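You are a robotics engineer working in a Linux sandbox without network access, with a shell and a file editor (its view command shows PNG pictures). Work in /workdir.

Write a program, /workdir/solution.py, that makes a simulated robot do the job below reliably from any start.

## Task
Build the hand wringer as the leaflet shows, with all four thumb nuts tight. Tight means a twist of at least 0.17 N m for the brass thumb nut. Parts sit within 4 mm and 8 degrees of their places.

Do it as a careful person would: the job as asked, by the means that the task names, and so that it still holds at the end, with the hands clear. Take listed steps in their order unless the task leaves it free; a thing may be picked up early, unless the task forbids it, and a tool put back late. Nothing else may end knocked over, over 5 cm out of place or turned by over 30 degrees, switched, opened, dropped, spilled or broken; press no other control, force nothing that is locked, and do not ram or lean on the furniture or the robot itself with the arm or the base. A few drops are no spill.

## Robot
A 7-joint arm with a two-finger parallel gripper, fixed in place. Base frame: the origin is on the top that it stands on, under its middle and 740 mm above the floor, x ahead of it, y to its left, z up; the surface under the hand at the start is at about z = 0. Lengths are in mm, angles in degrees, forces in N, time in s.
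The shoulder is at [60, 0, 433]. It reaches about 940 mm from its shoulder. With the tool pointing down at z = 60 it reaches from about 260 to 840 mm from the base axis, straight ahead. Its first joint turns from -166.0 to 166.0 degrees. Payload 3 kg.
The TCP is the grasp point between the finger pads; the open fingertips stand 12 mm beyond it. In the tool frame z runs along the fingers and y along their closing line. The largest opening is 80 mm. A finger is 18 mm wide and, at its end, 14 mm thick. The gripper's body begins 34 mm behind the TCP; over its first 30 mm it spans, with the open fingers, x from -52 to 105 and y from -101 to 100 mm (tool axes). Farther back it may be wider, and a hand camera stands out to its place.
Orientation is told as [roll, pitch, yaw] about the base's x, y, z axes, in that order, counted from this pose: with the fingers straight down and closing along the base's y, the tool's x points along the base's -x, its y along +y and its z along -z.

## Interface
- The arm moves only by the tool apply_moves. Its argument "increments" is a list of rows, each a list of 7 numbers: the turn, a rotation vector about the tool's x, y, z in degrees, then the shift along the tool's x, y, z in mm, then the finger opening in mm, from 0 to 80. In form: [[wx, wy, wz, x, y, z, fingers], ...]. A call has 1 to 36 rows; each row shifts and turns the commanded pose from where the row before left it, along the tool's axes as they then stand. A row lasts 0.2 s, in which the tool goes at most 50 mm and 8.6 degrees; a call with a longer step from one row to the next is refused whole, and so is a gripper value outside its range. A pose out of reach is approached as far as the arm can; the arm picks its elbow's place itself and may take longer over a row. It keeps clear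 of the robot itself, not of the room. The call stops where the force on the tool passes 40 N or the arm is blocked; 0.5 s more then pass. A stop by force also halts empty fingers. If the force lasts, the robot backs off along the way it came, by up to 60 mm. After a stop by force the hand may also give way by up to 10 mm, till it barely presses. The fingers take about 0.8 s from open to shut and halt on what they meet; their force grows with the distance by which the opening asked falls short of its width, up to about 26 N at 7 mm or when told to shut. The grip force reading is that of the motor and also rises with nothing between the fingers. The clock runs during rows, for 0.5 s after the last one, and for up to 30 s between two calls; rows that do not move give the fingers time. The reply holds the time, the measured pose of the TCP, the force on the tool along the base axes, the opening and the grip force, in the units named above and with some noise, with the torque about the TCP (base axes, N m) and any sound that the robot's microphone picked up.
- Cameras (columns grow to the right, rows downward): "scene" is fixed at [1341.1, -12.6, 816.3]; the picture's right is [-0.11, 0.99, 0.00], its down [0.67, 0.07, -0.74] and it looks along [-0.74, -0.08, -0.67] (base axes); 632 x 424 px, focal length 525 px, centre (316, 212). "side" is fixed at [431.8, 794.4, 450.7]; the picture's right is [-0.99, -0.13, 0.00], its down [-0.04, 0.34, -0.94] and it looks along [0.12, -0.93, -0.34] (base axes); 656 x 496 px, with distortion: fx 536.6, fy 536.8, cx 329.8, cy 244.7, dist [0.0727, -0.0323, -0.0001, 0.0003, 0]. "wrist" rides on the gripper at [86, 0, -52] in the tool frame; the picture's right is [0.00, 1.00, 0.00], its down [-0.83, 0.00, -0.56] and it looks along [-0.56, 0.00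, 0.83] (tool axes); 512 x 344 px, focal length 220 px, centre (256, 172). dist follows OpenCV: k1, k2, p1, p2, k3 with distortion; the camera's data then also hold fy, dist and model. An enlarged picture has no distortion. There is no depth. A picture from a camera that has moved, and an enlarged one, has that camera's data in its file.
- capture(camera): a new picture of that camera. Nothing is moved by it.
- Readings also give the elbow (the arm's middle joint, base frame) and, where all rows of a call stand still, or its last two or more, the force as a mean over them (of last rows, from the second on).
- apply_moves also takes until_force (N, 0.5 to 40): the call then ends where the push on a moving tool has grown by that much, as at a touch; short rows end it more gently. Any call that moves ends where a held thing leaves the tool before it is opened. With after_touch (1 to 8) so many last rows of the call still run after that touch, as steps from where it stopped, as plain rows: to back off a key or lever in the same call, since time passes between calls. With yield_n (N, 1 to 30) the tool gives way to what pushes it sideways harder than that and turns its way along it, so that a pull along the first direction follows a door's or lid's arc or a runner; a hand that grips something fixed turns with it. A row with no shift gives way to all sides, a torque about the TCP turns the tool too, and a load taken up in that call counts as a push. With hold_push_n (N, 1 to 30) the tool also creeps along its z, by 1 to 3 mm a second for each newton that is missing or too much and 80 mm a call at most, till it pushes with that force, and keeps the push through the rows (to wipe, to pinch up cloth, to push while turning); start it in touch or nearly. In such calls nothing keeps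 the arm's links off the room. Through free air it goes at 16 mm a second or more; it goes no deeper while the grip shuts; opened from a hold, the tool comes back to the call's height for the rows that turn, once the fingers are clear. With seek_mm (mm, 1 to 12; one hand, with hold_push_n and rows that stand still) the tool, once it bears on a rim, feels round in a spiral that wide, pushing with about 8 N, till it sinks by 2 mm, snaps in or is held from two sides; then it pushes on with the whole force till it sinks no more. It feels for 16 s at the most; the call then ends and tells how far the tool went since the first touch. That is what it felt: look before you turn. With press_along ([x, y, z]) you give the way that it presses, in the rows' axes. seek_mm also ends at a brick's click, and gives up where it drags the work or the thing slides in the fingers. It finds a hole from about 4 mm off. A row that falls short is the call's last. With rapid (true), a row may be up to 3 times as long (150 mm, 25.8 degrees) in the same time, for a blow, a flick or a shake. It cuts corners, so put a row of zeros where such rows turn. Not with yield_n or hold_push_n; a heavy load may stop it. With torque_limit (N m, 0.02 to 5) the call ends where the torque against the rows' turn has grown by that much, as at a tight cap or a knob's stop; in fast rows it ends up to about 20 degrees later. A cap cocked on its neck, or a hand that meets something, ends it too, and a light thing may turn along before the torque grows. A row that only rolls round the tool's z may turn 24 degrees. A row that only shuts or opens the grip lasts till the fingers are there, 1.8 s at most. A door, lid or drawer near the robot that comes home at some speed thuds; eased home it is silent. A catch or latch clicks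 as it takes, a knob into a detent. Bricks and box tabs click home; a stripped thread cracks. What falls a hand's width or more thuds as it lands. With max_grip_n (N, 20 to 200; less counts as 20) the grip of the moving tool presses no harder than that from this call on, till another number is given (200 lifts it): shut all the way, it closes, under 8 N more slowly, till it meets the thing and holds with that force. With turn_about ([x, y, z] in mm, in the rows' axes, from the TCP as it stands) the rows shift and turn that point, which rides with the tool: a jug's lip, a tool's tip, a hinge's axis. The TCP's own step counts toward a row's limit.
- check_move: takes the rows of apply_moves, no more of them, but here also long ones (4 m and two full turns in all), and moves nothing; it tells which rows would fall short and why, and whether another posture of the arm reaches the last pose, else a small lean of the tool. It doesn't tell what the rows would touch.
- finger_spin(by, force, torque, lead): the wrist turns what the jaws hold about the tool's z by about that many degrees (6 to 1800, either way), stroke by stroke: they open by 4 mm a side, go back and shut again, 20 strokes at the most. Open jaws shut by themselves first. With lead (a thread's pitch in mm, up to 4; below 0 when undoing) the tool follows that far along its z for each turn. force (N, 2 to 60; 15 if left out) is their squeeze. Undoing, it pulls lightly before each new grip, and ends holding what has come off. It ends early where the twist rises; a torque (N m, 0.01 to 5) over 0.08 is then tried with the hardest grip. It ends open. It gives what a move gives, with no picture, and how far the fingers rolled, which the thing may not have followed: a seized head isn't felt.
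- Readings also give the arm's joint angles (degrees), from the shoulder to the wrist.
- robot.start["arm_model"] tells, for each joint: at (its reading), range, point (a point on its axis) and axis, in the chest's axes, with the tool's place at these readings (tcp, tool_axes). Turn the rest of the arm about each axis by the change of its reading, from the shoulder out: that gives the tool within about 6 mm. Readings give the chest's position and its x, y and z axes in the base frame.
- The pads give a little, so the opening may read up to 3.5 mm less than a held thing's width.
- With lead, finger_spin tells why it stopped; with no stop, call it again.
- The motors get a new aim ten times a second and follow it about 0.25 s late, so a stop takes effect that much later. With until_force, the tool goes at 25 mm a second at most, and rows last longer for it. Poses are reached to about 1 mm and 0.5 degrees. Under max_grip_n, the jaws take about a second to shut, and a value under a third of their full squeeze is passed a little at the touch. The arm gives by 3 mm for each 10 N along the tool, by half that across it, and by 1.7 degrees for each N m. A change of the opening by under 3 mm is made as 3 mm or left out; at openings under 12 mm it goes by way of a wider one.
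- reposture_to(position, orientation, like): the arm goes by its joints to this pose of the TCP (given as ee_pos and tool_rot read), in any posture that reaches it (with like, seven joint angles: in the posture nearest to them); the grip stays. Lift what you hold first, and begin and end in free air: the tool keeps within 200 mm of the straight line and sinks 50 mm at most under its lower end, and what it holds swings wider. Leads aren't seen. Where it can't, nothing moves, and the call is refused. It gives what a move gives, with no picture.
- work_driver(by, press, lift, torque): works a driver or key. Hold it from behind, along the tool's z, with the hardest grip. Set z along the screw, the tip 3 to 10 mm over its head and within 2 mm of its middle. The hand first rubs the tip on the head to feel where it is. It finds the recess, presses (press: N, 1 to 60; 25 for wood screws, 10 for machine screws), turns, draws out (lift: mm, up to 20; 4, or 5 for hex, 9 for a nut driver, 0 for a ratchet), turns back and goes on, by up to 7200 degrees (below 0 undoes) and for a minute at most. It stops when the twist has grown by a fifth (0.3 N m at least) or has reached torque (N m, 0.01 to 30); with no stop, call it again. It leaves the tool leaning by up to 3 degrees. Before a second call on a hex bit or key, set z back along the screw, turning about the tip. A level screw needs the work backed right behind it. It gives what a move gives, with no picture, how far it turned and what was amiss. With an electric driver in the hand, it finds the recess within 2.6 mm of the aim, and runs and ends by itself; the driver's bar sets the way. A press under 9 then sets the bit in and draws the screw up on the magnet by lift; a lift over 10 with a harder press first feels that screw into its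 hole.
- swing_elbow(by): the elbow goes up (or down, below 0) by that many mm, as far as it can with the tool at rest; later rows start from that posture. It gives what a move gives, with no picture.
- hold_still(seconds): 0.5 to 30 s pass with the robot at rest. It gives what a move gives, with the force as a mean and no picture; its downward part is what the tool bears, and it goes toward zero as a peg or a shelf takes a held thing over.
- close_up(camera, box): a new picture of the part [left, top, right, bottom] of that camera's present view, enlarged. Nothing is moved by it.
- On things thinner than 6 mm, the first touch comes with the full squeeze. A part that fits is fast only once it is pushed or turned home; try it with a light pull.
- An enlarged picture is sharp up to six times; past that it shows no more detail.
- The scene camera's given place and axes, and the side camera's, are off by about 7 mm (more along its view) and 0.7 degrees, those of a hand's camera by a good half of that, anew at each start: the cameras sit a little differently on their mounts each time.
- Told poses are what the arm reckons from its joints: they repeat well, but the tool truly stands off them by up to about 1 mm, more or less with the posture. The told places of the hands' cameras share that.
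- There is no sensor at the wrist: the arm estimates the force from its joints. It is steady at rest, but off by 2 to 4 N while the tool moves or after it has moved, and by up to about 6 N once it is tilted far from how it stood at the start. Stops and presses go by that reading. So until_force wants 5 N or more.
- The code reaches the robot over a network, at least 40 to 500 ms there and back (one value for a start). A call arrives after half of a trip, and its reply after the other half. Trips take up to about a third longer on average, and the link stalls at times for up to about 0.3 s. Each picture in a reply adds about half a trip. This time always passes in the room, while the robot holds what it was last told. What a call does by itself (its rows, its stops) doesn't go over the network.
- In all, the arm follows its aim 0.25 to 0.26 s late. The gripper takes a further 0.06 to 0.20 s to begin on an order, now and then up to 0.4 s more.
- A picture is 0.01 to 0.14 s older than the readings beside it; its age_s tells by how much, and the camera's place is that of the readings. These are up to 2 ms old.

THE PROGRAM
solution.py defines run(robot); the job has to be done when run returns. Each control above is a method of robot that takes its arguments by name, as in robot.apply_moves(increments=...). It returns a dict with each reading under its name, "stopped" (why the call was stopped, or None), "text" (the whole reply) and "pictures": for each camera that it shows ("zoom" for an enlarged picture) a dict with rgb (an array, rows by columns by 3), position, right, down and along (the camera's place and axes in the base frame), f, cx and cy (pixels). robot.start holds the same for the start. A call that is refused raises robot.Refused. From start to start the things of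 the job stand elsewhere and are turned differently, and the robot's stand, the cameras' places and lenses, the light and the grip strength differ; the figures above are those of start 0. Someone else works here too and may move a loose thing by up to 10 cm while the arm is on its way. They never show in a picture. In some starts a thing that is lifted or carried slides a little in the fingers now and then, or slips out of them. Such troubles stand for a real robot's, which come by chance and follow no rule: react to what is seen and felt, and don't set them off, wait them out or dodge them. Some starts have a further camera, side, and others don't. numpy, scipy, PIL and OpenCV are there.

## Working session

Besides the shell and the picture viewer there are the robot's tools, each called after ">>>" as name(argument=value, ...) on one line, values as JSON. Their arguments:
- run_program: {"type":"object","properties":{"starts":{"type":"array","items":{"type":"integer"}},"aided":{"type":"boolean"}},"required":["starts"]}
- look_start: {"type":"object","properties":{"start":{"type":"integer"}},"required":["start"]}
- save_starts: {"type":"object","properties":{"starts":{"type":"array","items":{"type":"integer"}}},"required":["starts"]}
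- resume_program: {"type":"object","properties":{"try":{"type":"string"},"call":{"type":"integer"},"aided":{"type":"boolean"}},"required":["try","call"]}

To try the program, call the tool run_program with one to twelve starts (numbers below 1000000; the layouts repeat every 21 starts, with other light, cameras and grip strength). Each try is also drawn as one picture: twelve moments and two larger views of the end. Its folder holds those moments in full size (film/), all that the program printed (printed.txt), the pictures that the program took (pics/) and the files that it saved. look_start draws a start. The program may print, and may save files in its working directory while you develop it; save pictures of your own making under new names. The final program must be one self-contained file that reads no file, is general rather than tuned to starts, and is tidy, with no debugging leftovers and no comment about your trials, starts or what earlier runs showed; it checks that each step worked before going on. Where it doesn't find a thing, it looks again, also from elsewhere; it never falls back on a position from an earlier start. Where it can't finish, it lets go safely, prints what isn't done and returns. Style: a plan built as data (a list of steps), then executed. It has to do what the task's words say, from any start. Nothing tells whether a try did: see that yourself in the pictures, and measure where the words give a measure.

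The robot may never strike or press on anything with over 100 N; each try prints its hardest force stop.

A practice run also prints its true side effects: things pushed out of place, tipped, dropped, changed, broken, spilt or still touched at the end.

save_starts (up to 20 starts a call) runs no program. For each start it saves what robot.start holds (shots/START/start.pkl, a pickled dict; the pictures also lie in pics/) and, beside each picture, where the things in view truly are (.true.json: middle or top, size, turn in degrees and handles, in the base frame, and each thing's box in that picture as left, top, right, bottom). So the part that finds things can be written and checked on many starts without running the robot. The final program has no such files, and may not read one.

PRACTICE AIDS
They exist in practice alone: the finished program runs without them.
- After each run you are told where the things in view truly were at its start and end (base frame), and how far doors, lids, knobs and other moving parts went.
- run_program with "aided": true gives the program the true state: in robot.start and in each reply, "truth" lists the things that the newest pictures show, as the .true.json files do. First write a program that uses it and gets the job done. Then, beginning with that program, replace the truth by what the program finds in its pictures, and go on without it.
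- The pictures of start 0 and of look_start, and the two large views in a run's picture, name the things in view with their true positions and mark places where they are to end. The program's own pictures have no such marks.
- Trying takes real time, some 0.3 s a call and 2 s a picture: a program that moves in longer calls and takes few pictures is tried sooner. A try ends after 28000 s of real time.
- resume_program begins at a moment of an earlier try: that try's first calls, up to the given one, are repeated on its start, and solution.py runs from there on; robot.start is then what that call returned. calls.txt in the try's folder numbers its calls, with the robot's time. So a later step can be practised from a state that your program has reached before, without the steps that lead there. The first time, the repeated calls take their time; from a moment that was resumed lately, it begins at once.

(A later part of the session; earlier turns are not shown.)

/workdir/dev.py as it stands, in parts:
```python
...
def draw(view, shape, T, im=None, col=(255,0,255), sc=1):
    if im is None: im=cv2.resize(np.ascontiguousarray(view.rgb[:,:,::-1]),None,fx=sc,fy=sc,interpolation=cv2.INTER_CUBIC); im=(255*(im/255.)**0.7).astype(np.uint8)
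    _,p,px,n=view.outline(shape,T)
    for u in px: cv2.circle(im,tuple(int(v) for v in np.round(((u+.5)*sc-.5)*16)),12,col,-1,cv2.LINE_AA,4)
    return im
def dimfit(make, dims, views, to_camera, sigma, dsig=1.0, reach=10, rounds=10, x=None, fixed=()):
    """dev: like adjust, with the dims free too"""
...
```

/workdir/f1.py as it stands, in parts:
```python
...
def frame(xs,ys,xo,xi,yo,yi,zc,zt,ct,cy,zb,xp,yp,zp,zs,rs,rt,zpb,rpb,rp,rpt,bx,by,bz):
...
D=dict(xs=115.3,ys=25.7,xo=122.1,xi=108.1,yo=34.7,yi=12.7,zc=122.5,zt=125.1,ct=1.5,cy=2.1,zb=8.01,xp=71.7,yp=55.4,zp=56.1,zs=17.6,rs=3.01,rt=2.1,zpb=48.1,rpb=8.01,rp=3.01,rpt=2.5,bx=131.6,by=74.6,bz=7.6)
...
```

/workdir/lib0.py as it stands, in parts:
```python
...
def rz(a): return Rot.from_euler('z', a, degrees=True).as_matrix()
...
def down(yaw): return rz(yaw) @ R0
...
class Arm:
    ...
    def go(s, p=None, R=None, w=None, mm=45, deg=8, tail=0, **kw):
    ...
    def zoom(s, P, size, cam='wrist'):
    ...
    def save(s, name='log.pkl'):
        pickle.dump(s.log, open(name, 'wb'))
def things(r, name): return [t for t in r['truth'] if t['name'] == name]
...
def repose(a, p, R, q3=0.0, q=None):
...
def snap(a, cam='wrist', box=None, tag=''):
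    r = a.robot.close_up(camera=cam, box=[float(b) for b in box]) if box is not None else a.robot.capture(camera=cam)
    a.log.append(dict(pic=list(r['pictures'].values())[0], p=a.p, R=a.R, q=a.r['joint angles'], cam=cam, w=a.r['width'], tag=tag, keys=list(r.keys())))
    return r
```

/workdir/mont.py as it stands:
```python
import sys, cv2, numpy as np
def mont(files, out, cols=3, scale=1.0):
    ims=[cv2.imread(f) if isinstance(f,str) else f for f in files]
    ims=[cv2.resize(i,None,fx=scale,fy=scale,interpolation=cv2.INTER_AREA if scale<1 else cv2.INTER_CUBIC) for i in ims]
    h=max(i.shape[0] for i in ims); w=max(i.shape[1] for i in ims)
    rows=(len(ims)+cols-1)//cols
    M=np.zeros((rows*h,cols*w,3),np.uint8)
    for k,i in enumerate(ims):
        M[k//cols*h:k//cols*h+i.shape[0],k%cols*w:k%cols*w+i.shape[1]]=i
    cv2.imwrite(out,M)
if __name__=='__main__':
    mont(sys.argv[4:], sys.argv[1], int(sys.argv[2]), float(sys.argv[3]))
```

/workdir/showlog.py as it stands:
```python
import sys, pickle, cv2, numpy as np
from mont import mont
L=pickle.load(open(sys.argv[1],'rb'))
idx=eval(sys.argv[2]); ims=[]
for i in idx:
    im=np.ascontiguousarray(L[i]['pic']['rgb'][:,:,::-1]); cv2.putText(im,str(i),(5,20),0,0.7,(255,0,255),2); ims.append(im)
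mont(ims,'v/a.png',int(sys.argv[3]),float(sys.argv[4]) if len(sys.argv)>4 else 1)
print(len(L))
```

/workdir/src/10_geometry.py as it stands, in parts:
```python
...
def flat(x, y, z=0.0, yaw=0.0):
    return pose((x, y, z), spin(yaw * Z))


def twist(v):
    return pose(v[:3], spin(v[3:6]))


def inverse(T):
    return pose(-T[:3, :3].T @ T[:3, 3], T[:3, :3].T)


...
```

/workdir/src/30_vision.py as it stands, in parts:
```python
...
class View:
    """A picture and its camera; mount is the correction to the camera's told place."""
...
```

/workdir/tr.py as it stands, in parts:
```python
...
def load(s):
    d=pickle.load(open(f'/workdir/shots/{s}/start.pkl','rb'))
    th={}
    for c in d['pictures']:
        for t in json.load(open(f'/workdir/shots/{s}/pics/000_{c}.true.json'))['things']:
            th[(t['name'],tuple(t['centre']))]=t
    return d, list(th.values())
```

View /workdir/v/a.png

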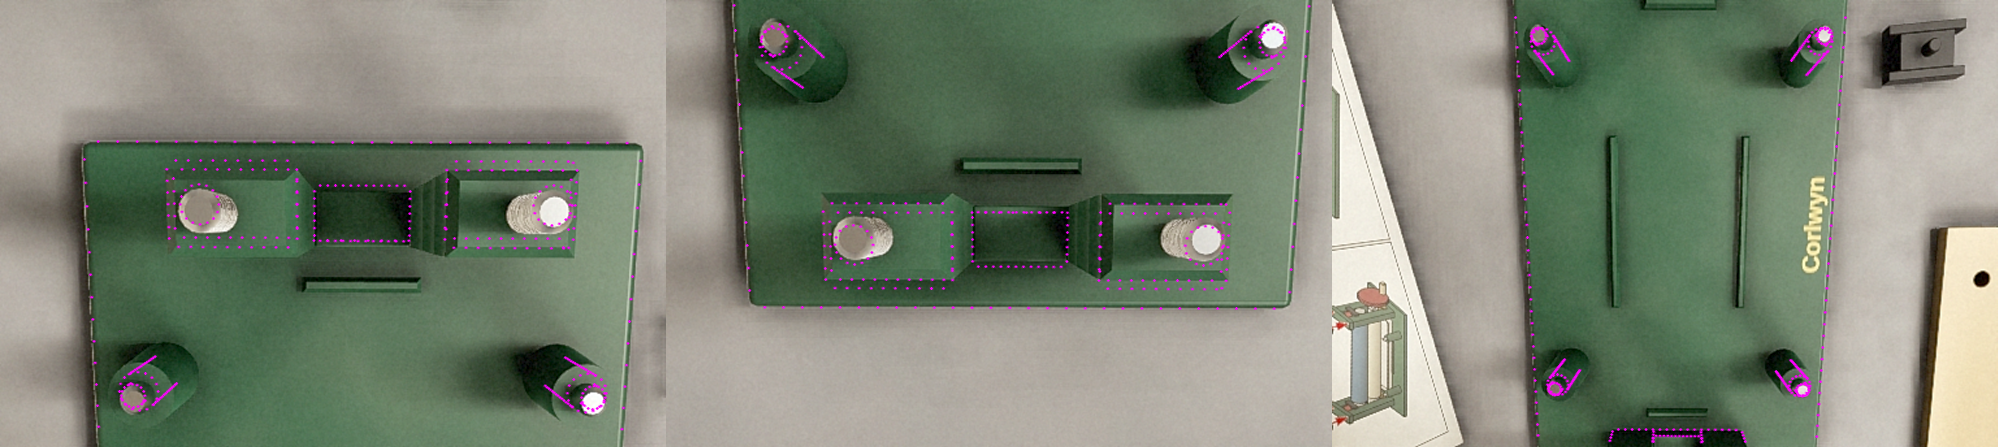

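```bash
cd /workdir; cat > f2.py <<'EOF'
from f1 import *
L=pickle.load(open('runs/005_start0/log.pkl','rb'))[20:29]
L+=pickle.load(open('runs/004_start0/log.pkl','rb'))[:6]
M0=twist([-3.5,-0.3,1,.04,-.44,0]); F0=flat(529.1,-206.76,0,135.65)
views=[View(l['pic']) for l in L]; grp=[0,0,0,1,1,1,2,2,2,3,3,3,4,5,6]
D.update(xs=114.6,ys=25.57,xo=121.63,xi=107.33,zc=121.52,zt=124.95,ct=1.6,cy=1.75,zb=7.4,xp=71.37,yp=55.15,zs=17.1,zpb=46.8,rpb=8.29,rp=3.4,rpt=2.68,bx=131.87,by=74.8,bz=7.7)
def tc(x,k):
    g=grp[k]; return inverse(views[k].told@M0@twist(x[:6])@twist(x[12+6*g:18+6*g]))@F0@twist(x[6:12])
sc=lambda k:{n:(150-(150-v)*(1+k/100) if n[0]=='z' or n=='bz' else v*(1+k/100)) for n,v in D.items()}
sig=[3,3,3,.3,.3,.3, 2,2,.01,.01,.01,1]+[.3,.3,.3,.04,.04,.04]*7
for k0 in (0,-1,-2):
    x=np.zeros(len(sig)); x[2]=-2.3*k0
    x,sh=dimfit(lambda k:frame(**sc(k)),dict(k=k0),views,tc,sig,reach=12,rounds=12,x=x); print(x[:12])
x,sh=dimfit(frame,sc(-1.3),views,tc,sig,reach=5,rounds=10,x=x)
print(x.reshape(-1,6))
mont([draw(views[k],sh,tc(x,k),sc=1.3) for k in (12,13,14)],'v/a.png',3)
EOF
python3 f2.py
```

```text
k=-1.50(0.17)
[(0.8, 0.47), (0.86, 0.43), (0.78, 0.45), (0.71, 0.58), (0.76, 0.46), (0.77, 0.51), (0.75, 0.55), (0.78, 0.46), (0.72, 0.48), (0.7, 0.53), (0.87, 0.43), (0.78, 0.46), (0.5, 0.81), (0.45, 0.79), (0.72, 0.5)]
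[ 0.23 -0.68  3.95  0.04 -0.05  0.09  0.07  0.05  0.    0.    0.   -0.12]
k=-2.19(0.17)
[(0.8, 0.47), (0.86, 0.43), (0.77, 0.45), (0.71, 0.58), (0.76, 0.46), (0.76, 0.53), (0.75, 0.55), (0.77, 0.47), (0.72, 0.48), (0.7, 0.53), (0.87, 0.43), (0.78, 0.47), (0.67, 0.71), (0.68, 0.67), (0.71, 0.52)]
[ 0.24 -0.9   5.38  0.03 -0.05  0.08  0.1   0.05  0.    0.    0.   -0.1 ]
k=-2.22(0.17)
[(0.8, 0.47), (0.86, 0.43), (0.77, 0.45), (0.71, 0.58), (0.76, 0.46), (0.76, 0.53), (0.75, 0.55), (0.77, 0.47), (0.72, 0.48), (0.7, 0.53), (0.87, 0.43), (0.78, 0.47), (0.67, 0.71), (0.68, 0.67), (0.71, 0.52)]
[ 0.24 -0.91  5.45  0.04 -0.05  0.08  0.1   0.05  0.    0.    0.   -0.1 ]
xs=111.98(0.17) ys=24.98(0.05) xo=118.96(0.18) xi=104.99(0.15) yo=33.96(0.06) yi=12.42(0.03) zc=121.99(0.16) zt=125.22(0.16) ct=1.67(0.03) cy=1.70(0.06) zb=10.15(0.33) xp=69.97(0.11) yp=54.07(0.09) zp=57.15(0.30) zs=19.73(0.29) rs=3.00(0.03) rt=2.03(0.03) zpb=48.03(0.31) rpb=8.18(0.04) rp=3.43(0.09) rpt=2.63(0.05) bx=131.61(0.22) by=74.57(0.15) bz=8.80(0.42)
[(0.82, 0.44), (0.87, 0.4), (0.8, 0.4), (0.75, 0.52), (0.79, 0.39), (0.85, 0.46), (0.78, 0.5), (0.8, 0.44), (0.74, 0.46), (0.73, 0.53), (0.88, 0.41), (0.8, 0.44), (0.76, 0.56), (0.76, 0.52), (0.72, 0.55)]
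[[ 0.29 -0.91  5.6   0.05 -0.06  0.09]
 [ 0.1   0.06  0.   -0.    0.   -0.12]
 [ 0.11 -0.09  0.27 -0.01  0.03 -0.03]
 [-0.1   0.04 -0.26 -0.01 -0.01  0.01]
 [ 0.07  0.12 -0.14 -0.01 -0.    0.04]
 [ 0.03  0.05  0.1   0.01  0.   -0.01]
 [ 0.02 -0.18 -0.02  0.01 -0.    0.  ]
 [ 0.02  0.11  0.05  0.01 -0.   -0.01]
 [-0.14 -0.06  0.06  0.01 -0.02 -0.01]]
```

View /workdir/v/a.png

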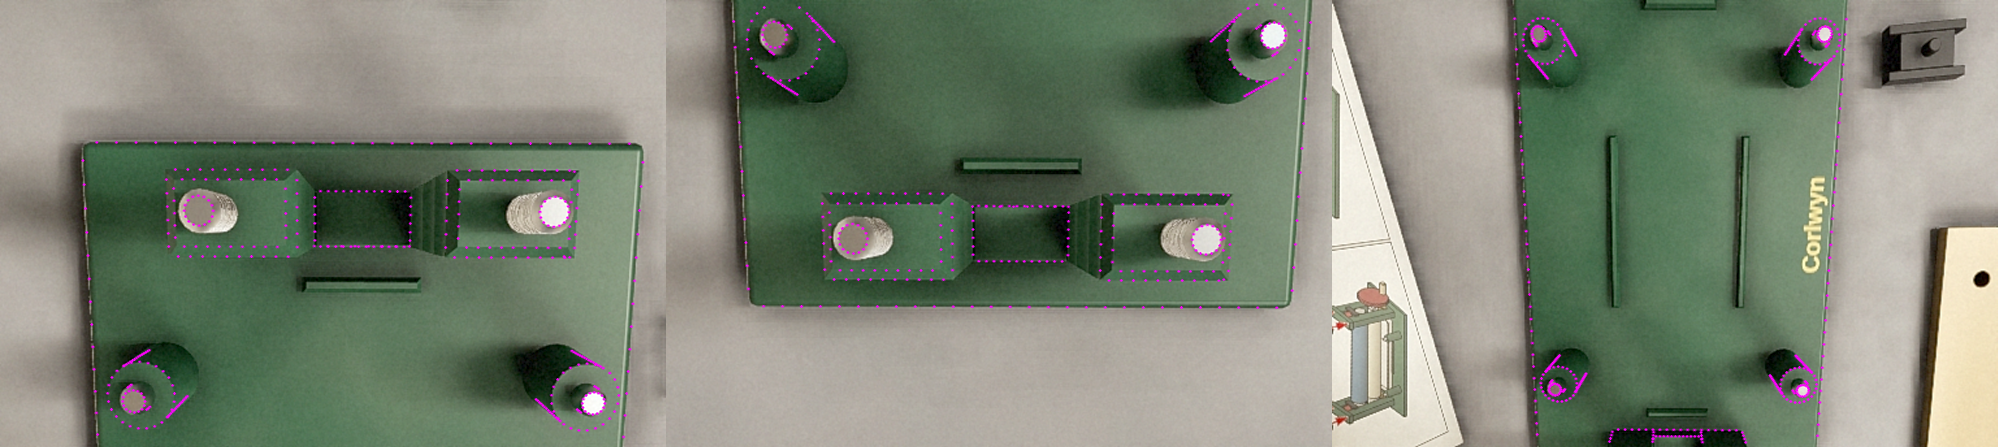

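```bash
cd /workdir
sed -i 's/^    print(.repose., np.round(p, 1).*$/    if r["stopped"] or e > 1: print("repose", np.round(p), round(e, 1), r["joint angles"], r["stopped"])/' lib0.py
cat > e4.py <<'EOF'
def run(robot):
    a = Arm(robot); S = robot.start
    f = things(S, 'wringer frame')[0]; F = rz(f['yaw']); c = np.array([*f['centre'][:2], 0])
    W = lambda *p: c + F @ np.array(p, float)
    a.go([a.p[0], a.p[1], 380]); repose(a, [500, 0, 300], down(0))
    def look(P, yaw, h, size, el=70, tag='', more=()):
        R = down(yaw)
        cam = np.array([89, -3, -47.]); d = R @ np.array([-np.cos(np.radians(el)), 0, np.sin(np.radians(el))])
        p = np.array(P) - d * h - R @ cam
        if repose(a, p, R):
            robot.hold_still(seconds=0.5)
            a.r['pictures'] = robot.capture(camera='wrist')['pictures']
            for PP, ss in [(P, size), *more]:
                a.zoom(PP, ss); a.log[-1]['tag'] = tag
    for n, k, size in (('lower block', 0, 60), ('upper block', 1, 60), ('rubber buffer', 1, 50), ('cheek yoke', 0, 100)):
        t = things(S, n)[k]
        for yaw, h, el in ((0, 160, 80), (90, 170, 40), (180, 170, 40), (-60, 170, 45)):
            if n == 'cheek yoke': h += 90
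            look(t['centre'], yaw, h, size, el, n)
    for yaw, h, el in ((0, 160, 80), (-90, 170, 40), (-150, 170, 40)):
        look([510, -20, 7], yaw, h+20, 90, el, 'nut')
    repose(a, [450, 50, 230], down(-170))
    for yaw, h, el in ((-170, 260, 55), (-120, 260, 50), (-200, 260, 40)):
        look([248, 60, 7], yaw, h, 240, el, 'tray', [([210, -20, 7], 90), ([285, 140, 7], 90), ([130, -140, 80], 200), ([130, 220, 80], 200)])
    repose(a, [550, 0, 250], down(0))
    for yaw, h, el in ((-46, 220, 80), (44, 220, 60), (-136, 220, 60)):
        look([702, -166, 5], yaw, h, 240, el, 'board', [([753, -214, 10], 80), ([651, -118, 10], 80)])
    for yaw, h, el in ((-30, 240, 55), (30, 250, 55), (-113, 250, 55)):
        P = np.array([768, -401, 40]); ax = rz(-113) @ [1, 0, 0]; side = rz(-23) @ [1, 0, 0]
        look(P, yaw, h, 380, el, 'roller', [(P + 140 * ax + 36 * side, 130), (P - 100 * ax + 36 * side, 90), (P - 100 * ax - 36 * side, 90), (P + 100 * ax - 36 * side, 90)])
    repose(a, [600, 200, 250], down(60))
    for w in (80, 40, 24, 10):
        a.go(w=w, tail=5)
        for sgn in (-1, 1):
            u = 256 + sgn * (w / 2 + 7) * 2.4
            snap(a, box=[u - 64, 240, u + 64, 326], tag='fing')
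    a.save()
EOF
cat lib0.py e4.py > solution.py
```

```text
(no output)
```

>>> run_program(starts=[0])

```text
start 0: the program crashed; ended at 0 s after 0 calls; force stops 0; side effects: none; picture: runs/007_start0/film.png
truly, at the start (base frame, mm): wringer frame middle [528.0, -207.0, 75.0], turned 136.0 degrees; drip tray middle [248.0, 60.0, 7.0], turned -115.0 degrees; crank roller middle [790.0, -441.0, 40.0], turned -113.0 degrees; top roller middle [735.0, -387.0, 40.0], turned -113.0 degrees; lower block middle [543.0, 64.0, 7.0], turned 124.0 degrees; upper block middle [551.0, -76.0, 11.0], turned 141.0 degrees; rubber buffer middle [460.0, 1.0, 8.0], turned 165.0 degrees; cheek yoke middle [404.0, -39.0, 5.0], turned -140.0 degrees; feed board middle [765.0, -137.0, 5.0], turned 134.0 degrees; lower block middle [498.0, 98.0, 7.0], turned 161.0 degrees; upper block middle [423.0, 21.0, 11.0], turned 136.0 degrees; rubber buffer middle [457.0, 137.0, 8.0], turned 136.0 degrees; cheek yoke middle [362.0, -58.0, 5.0], turned -129.0 degrees; feed board middle [702.0, -166.0, 5.0], turned 137.0 degrees; brass thumb nut middle [345.0, -117.0, 7.0], turned 149.0 degrees; brass thumb nut middle [283.0, -34.0, 7.0], turned 125.0 degrees
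truly, at the end (base frame, mm): wringer frame middle [528.0, -207.0, 75.0], turned 136.0 degrees; drip tray middle [248.0, 60.0, 7.0], turned -115.0 degrees; crank roller middle [790.0, -441.0, 40.0], turned -113.0 degrees; top roller middle [735.0, -387.0, 40.0], turned -113.0 degrees; lower block middle [543.0, 64.0, 7.0], turned 124.0 degrees; upper block middle [551.0, -76.0, 11.0], turned 141.0 degrees; rubber buffer middle [460.0, 1.0, 8.0], turned 165.0 degrees; cheek yoke middle [404.0, -39.0, 5.0], turned -140.0 degrees; feed board middle [765.0, -137.0, 5.0], turned 134.0 degrees; lower block middle [498.0, 98.0, 7.0], turned 161.0 degrees; upper block middle [423.0, 21.0, 11.0], turned 136.0 degrees; rubber buffer middle [457.0, 137.0, 8.0], turned 136.0 degrees; cheek yoke middle [362.0, -58.0, 5.0], turned -129.0 degrees; feed board middle [702.0, -166.0, 5.0], turned 137.0 degrees; brass thumb nut middle [345.0, -117.0, 7.0], turned 149.0 degrees; brass thumb nut middle [283.0, -34.0, 7.0], turned 125.0 degrees
Traceback (most recent call last):
  File "solution.py", line 108, in run
    f = things(S, 'wringer frame')[0]; F = rz(f['yaw']); c = np.array([*f['centre'][:2], 0])
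        ~~~~~~^^^^^^^^^^^^^^^^^^^^
  File "solution.py", line 48, in things
    def things(r, name): return [t for t in r['truth'] if t['name'] == name]
                                            ~^^^^^^^^^
KeyError: 'truth'
```

>>> run_program(starts=[0], aided=true)

```text
start 0: the program ran to its end; ended at 156 s after 145 calls; force stops 4, the hardest at 75 N; side effects: none; picture: runs/008_start0/film.png
truly, at the start (base frame, mm): wringer frame middle [528.0, -207.0, 75.0], turned 136.0 degrees; drip tray middle [248.0, 60.0, 7.0], turned -115.0 degrees; crank roller middle [790.0, -441.0, 40.0], turned -113.0 degrees; top roller middle [735.0, -387.0, 40.0], turned -113.0 degrees; lower block middle [543.0, 64.0, 7.0], turned 124.0 degrees; upper block middle [551.0, -76.0, 11.0], turned 141.0 degrees; rubber buffer middle [460.0, 1.0, 8.0], turned 165.0 degrees; cheek yoke middle [404.0, -39.0, 5.0], turned -140.0 degrees; feed board middle [765.0, -137.0, 5.0], turned 134.0 degrees; lower block middle [498.0, 98.0, 7.0], turned 161.0 degrees; upper block middle [423.0, 21.0, 11.0], turned 136.0 degrees; rubber buffer middle [457.0, 137.0, 8.0], turned 136.0 degrees; cheek yoke middle [362.0, -58.0, 5.0], turned -129.0 degrees; feed board middle [702.0, -166.0, 5.0], turned 137.0 degrees; brass thumb nut middle [345.0, -117.0, 7.0], turned 149.0 degrees; brass thumb nut middle [283.0, -34.0, 7.0], turned 125.0 degrees
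truly, at the end (base frame, mm): wringer frame middle [552.0, -168.0, 75.0], turned 113.0 degrees; drip tray middle [248.0, 60.0, 7.0], turned -115.0 degrees; crank roller middle [790.0, -441.0, 40.0], turned -113.0 degrees; top roller middle [735.0, -387.0, 40.0], turned -113.0 degrees; lower block middle [543.0, 64.0, 7.0], turned 124.0 degrees; upper block middle [603.0, -52.0, 11.0], turned 117.0 degrees; rubber buffer middle [460.0, 1.0, 8.0], turned 165.0 degrees; cheek yoke middle [404.0, -39.0, 5.0], turned -140.0 degrees; feed board middle [765.0, -137.0, 5.0], turned 134.0 degrees; lower block middle [498.0, 98.0, 7.0], turned 161.0 degrees; upper block middle [423.0, 21.0, 11.0], turned 136.0 degrees; rubber buffer middle [457.0, 137.0, 8.0], turned 136.0 degrees; cheek yoke middle [362.0, -58.0, 5.0], turned -129.0 degrees; feed board middle [702.0, -166.0, 5.0], turned 137.0 degrees; brass thumb nut middle [345.0, -117.0, 7.0], turned 149.0 degrees; brass thumb nut middle [283.0, -34.0, 7.0], turned 125.0 degrees
go [ 311.7 -303.8  380. ] err [ 0.1  0.5 -0.2] 0.0 F [0.5, -0.5, -0.9] T [0.39, 0.24, -0.22] w 80.0 0.0 q [-50.0, -23.1, -0.3, 150.7, -0.3, 52.4, -50.3] t 0.8 real 0.5 
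repose [464.  18.  73.] 0.0 [-1.6, 29.5, -1.2, 155.7, -4.8, -6.2, -111.2] the force on the tool passed its limit at 75 N (the readings are from after the stop); the commanded pose is now the measured one
repose [514. -42. 125.] 0.0 [-17.2, 19.4, 1.7, 151.4, 0.4, 9.1, -151.3] the force on the tool passed its limit at 75 N (the readings are from after the stop); the commanded pose is now the measured one
repose [560.   6.  82.] 2.9 [7.9, 31.8, -2.8, 140.0, 0.0, 8.3, 24.3] the force on the tool passed its limit at 56 N (the readings are from after the stop); the commanded pose is now the measured one
repose [450.  50. 230.] 0.0 [10.0, 28.1, -4.0, 143.3, -0.1, 7.8, 6.2] the force on the tool passed its limit at 40 N (the readings are from after the stop); the commanded pose is now the measured one
REFUSED [308.  67. 173.] [  15.    1.    0.  172.    0.   11. -175.] 40.4 it found no way there; nothing moved
repose [290. 126. 159.] 12.2 [68.7, 20.8, -53.0, 155.5, -124.4, -20.1, -96.3] None
repose [ 719. -154.  149.] 17.6 [-6.1, 45.2, -7.9, 95.5, 8.7, 40.0, 117.9] None
REFUSED [ 792. -352.  198.] [-26.  78.   0.  27.  -0.  75.  87.] 4.5 it found no way there; nothing moved
go [599.7 200.  250.2] err [-0.1  0.3 -0.6] 0.0 F [1.7, -0.8, -0.1] T [0.14, 0.28, -0.08] w 80.0 0.1 q [20.1, 19.3, 0.3, 121.8, -0.4, 39.0, -39.4] t 147.8 real 0.9 
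go [599.6 200.3 249.6] err [0.  0.1 0. ] 0.0 F [1.6, -0.7, 0.0] T [0.13, 0.27, -0.07] w 40.0 0.0 q [20.2, 19.3, 0.3, 121.8, -0.4, 39.0, -39.4] t 150.5 real 1.0 
go [599.6 200.4 249.6] err [ 0.  -0.1  0. ] 0.0 F [1.7, -0.9, 0.0] T [0.14, 0.28, -0.08] w 24.0 0.1 q [20.2, 19.3, 0.3, 121.8, -0.4, 39.0, -39.4] t 153.0 real 0.9 
go [599.6 200.3 249.6] err [ 0.   0.  -0.1] 0.0 F [1.7, -0.8, 0.0] T [0.14, 0.29, -0.08] w 10.0 0.0 q [20.2, 19.3, 0.3, 121.8, -0.4, 39.0, -39.4] t 155.9 real 1.0
```

```bash
cd /workdir; d=$(ls -d runs/* | tail -1); echo $d; python3 - <<EOF
import pickle
L=pickle.load(open('$d/log.pkl','rb')); print([(i,l.get('tag')) for i,l in enumerate(L) if i==0 or l.get('tag')!=L[i-1].get('tag')],len(L))
EOF
python3 showlog.py $d/log.pkl '[1,2,3,5,6,7,9,13,17,18,20,21]' 4
```

```text
runs/008_start0
[(0, 'lower block'), (4, 'upper block'), (8, 'rubber buffer'), (12, 'cheek yoke'), (16, 'nut'), (19, 'tray'), (29, 'board'), (38, 'roller'), (48, 'fing')] 56
56
```

View /workdir/v/a.png

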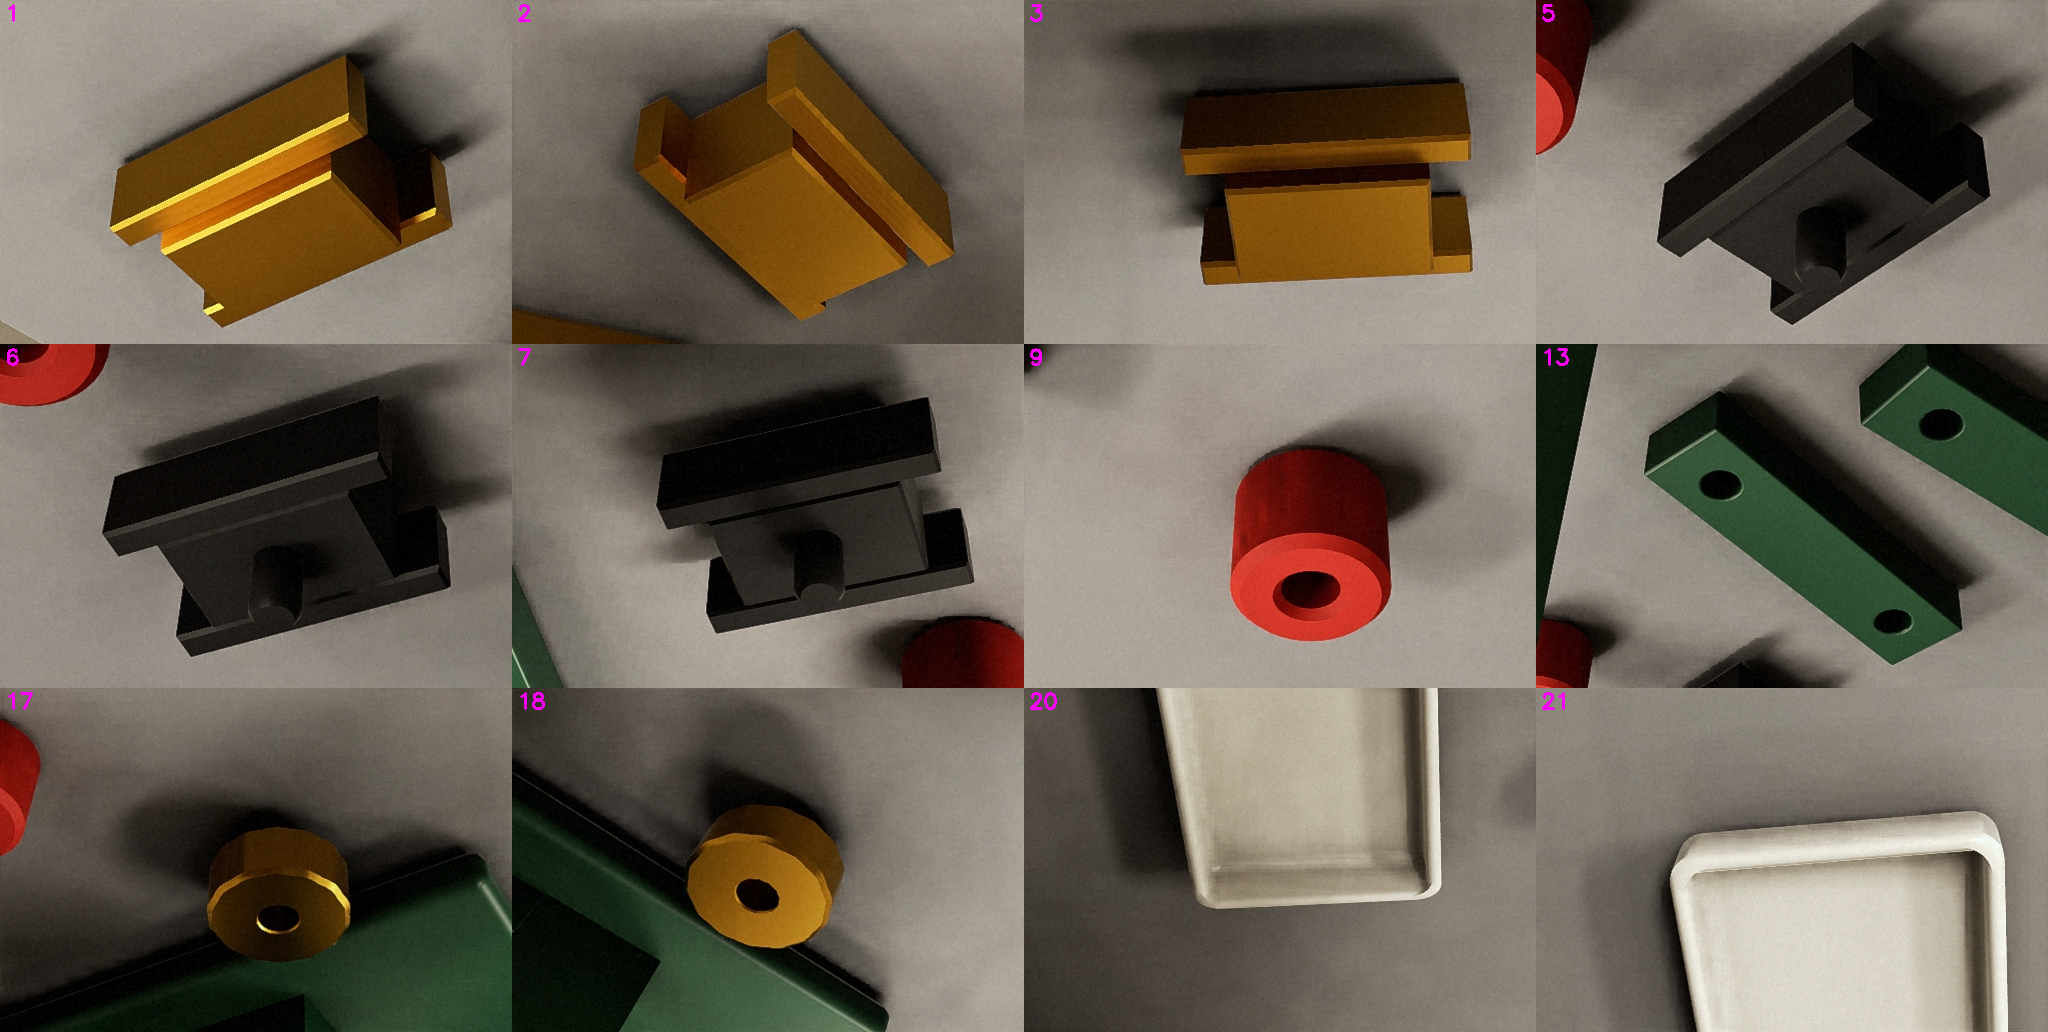

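```bash
cd /workdir; python3 showlog.py runs/008_start0/log.pkl '[19,22,23,27,39,40,41,44,48,50,52,53]' 4
```

```text
56
```

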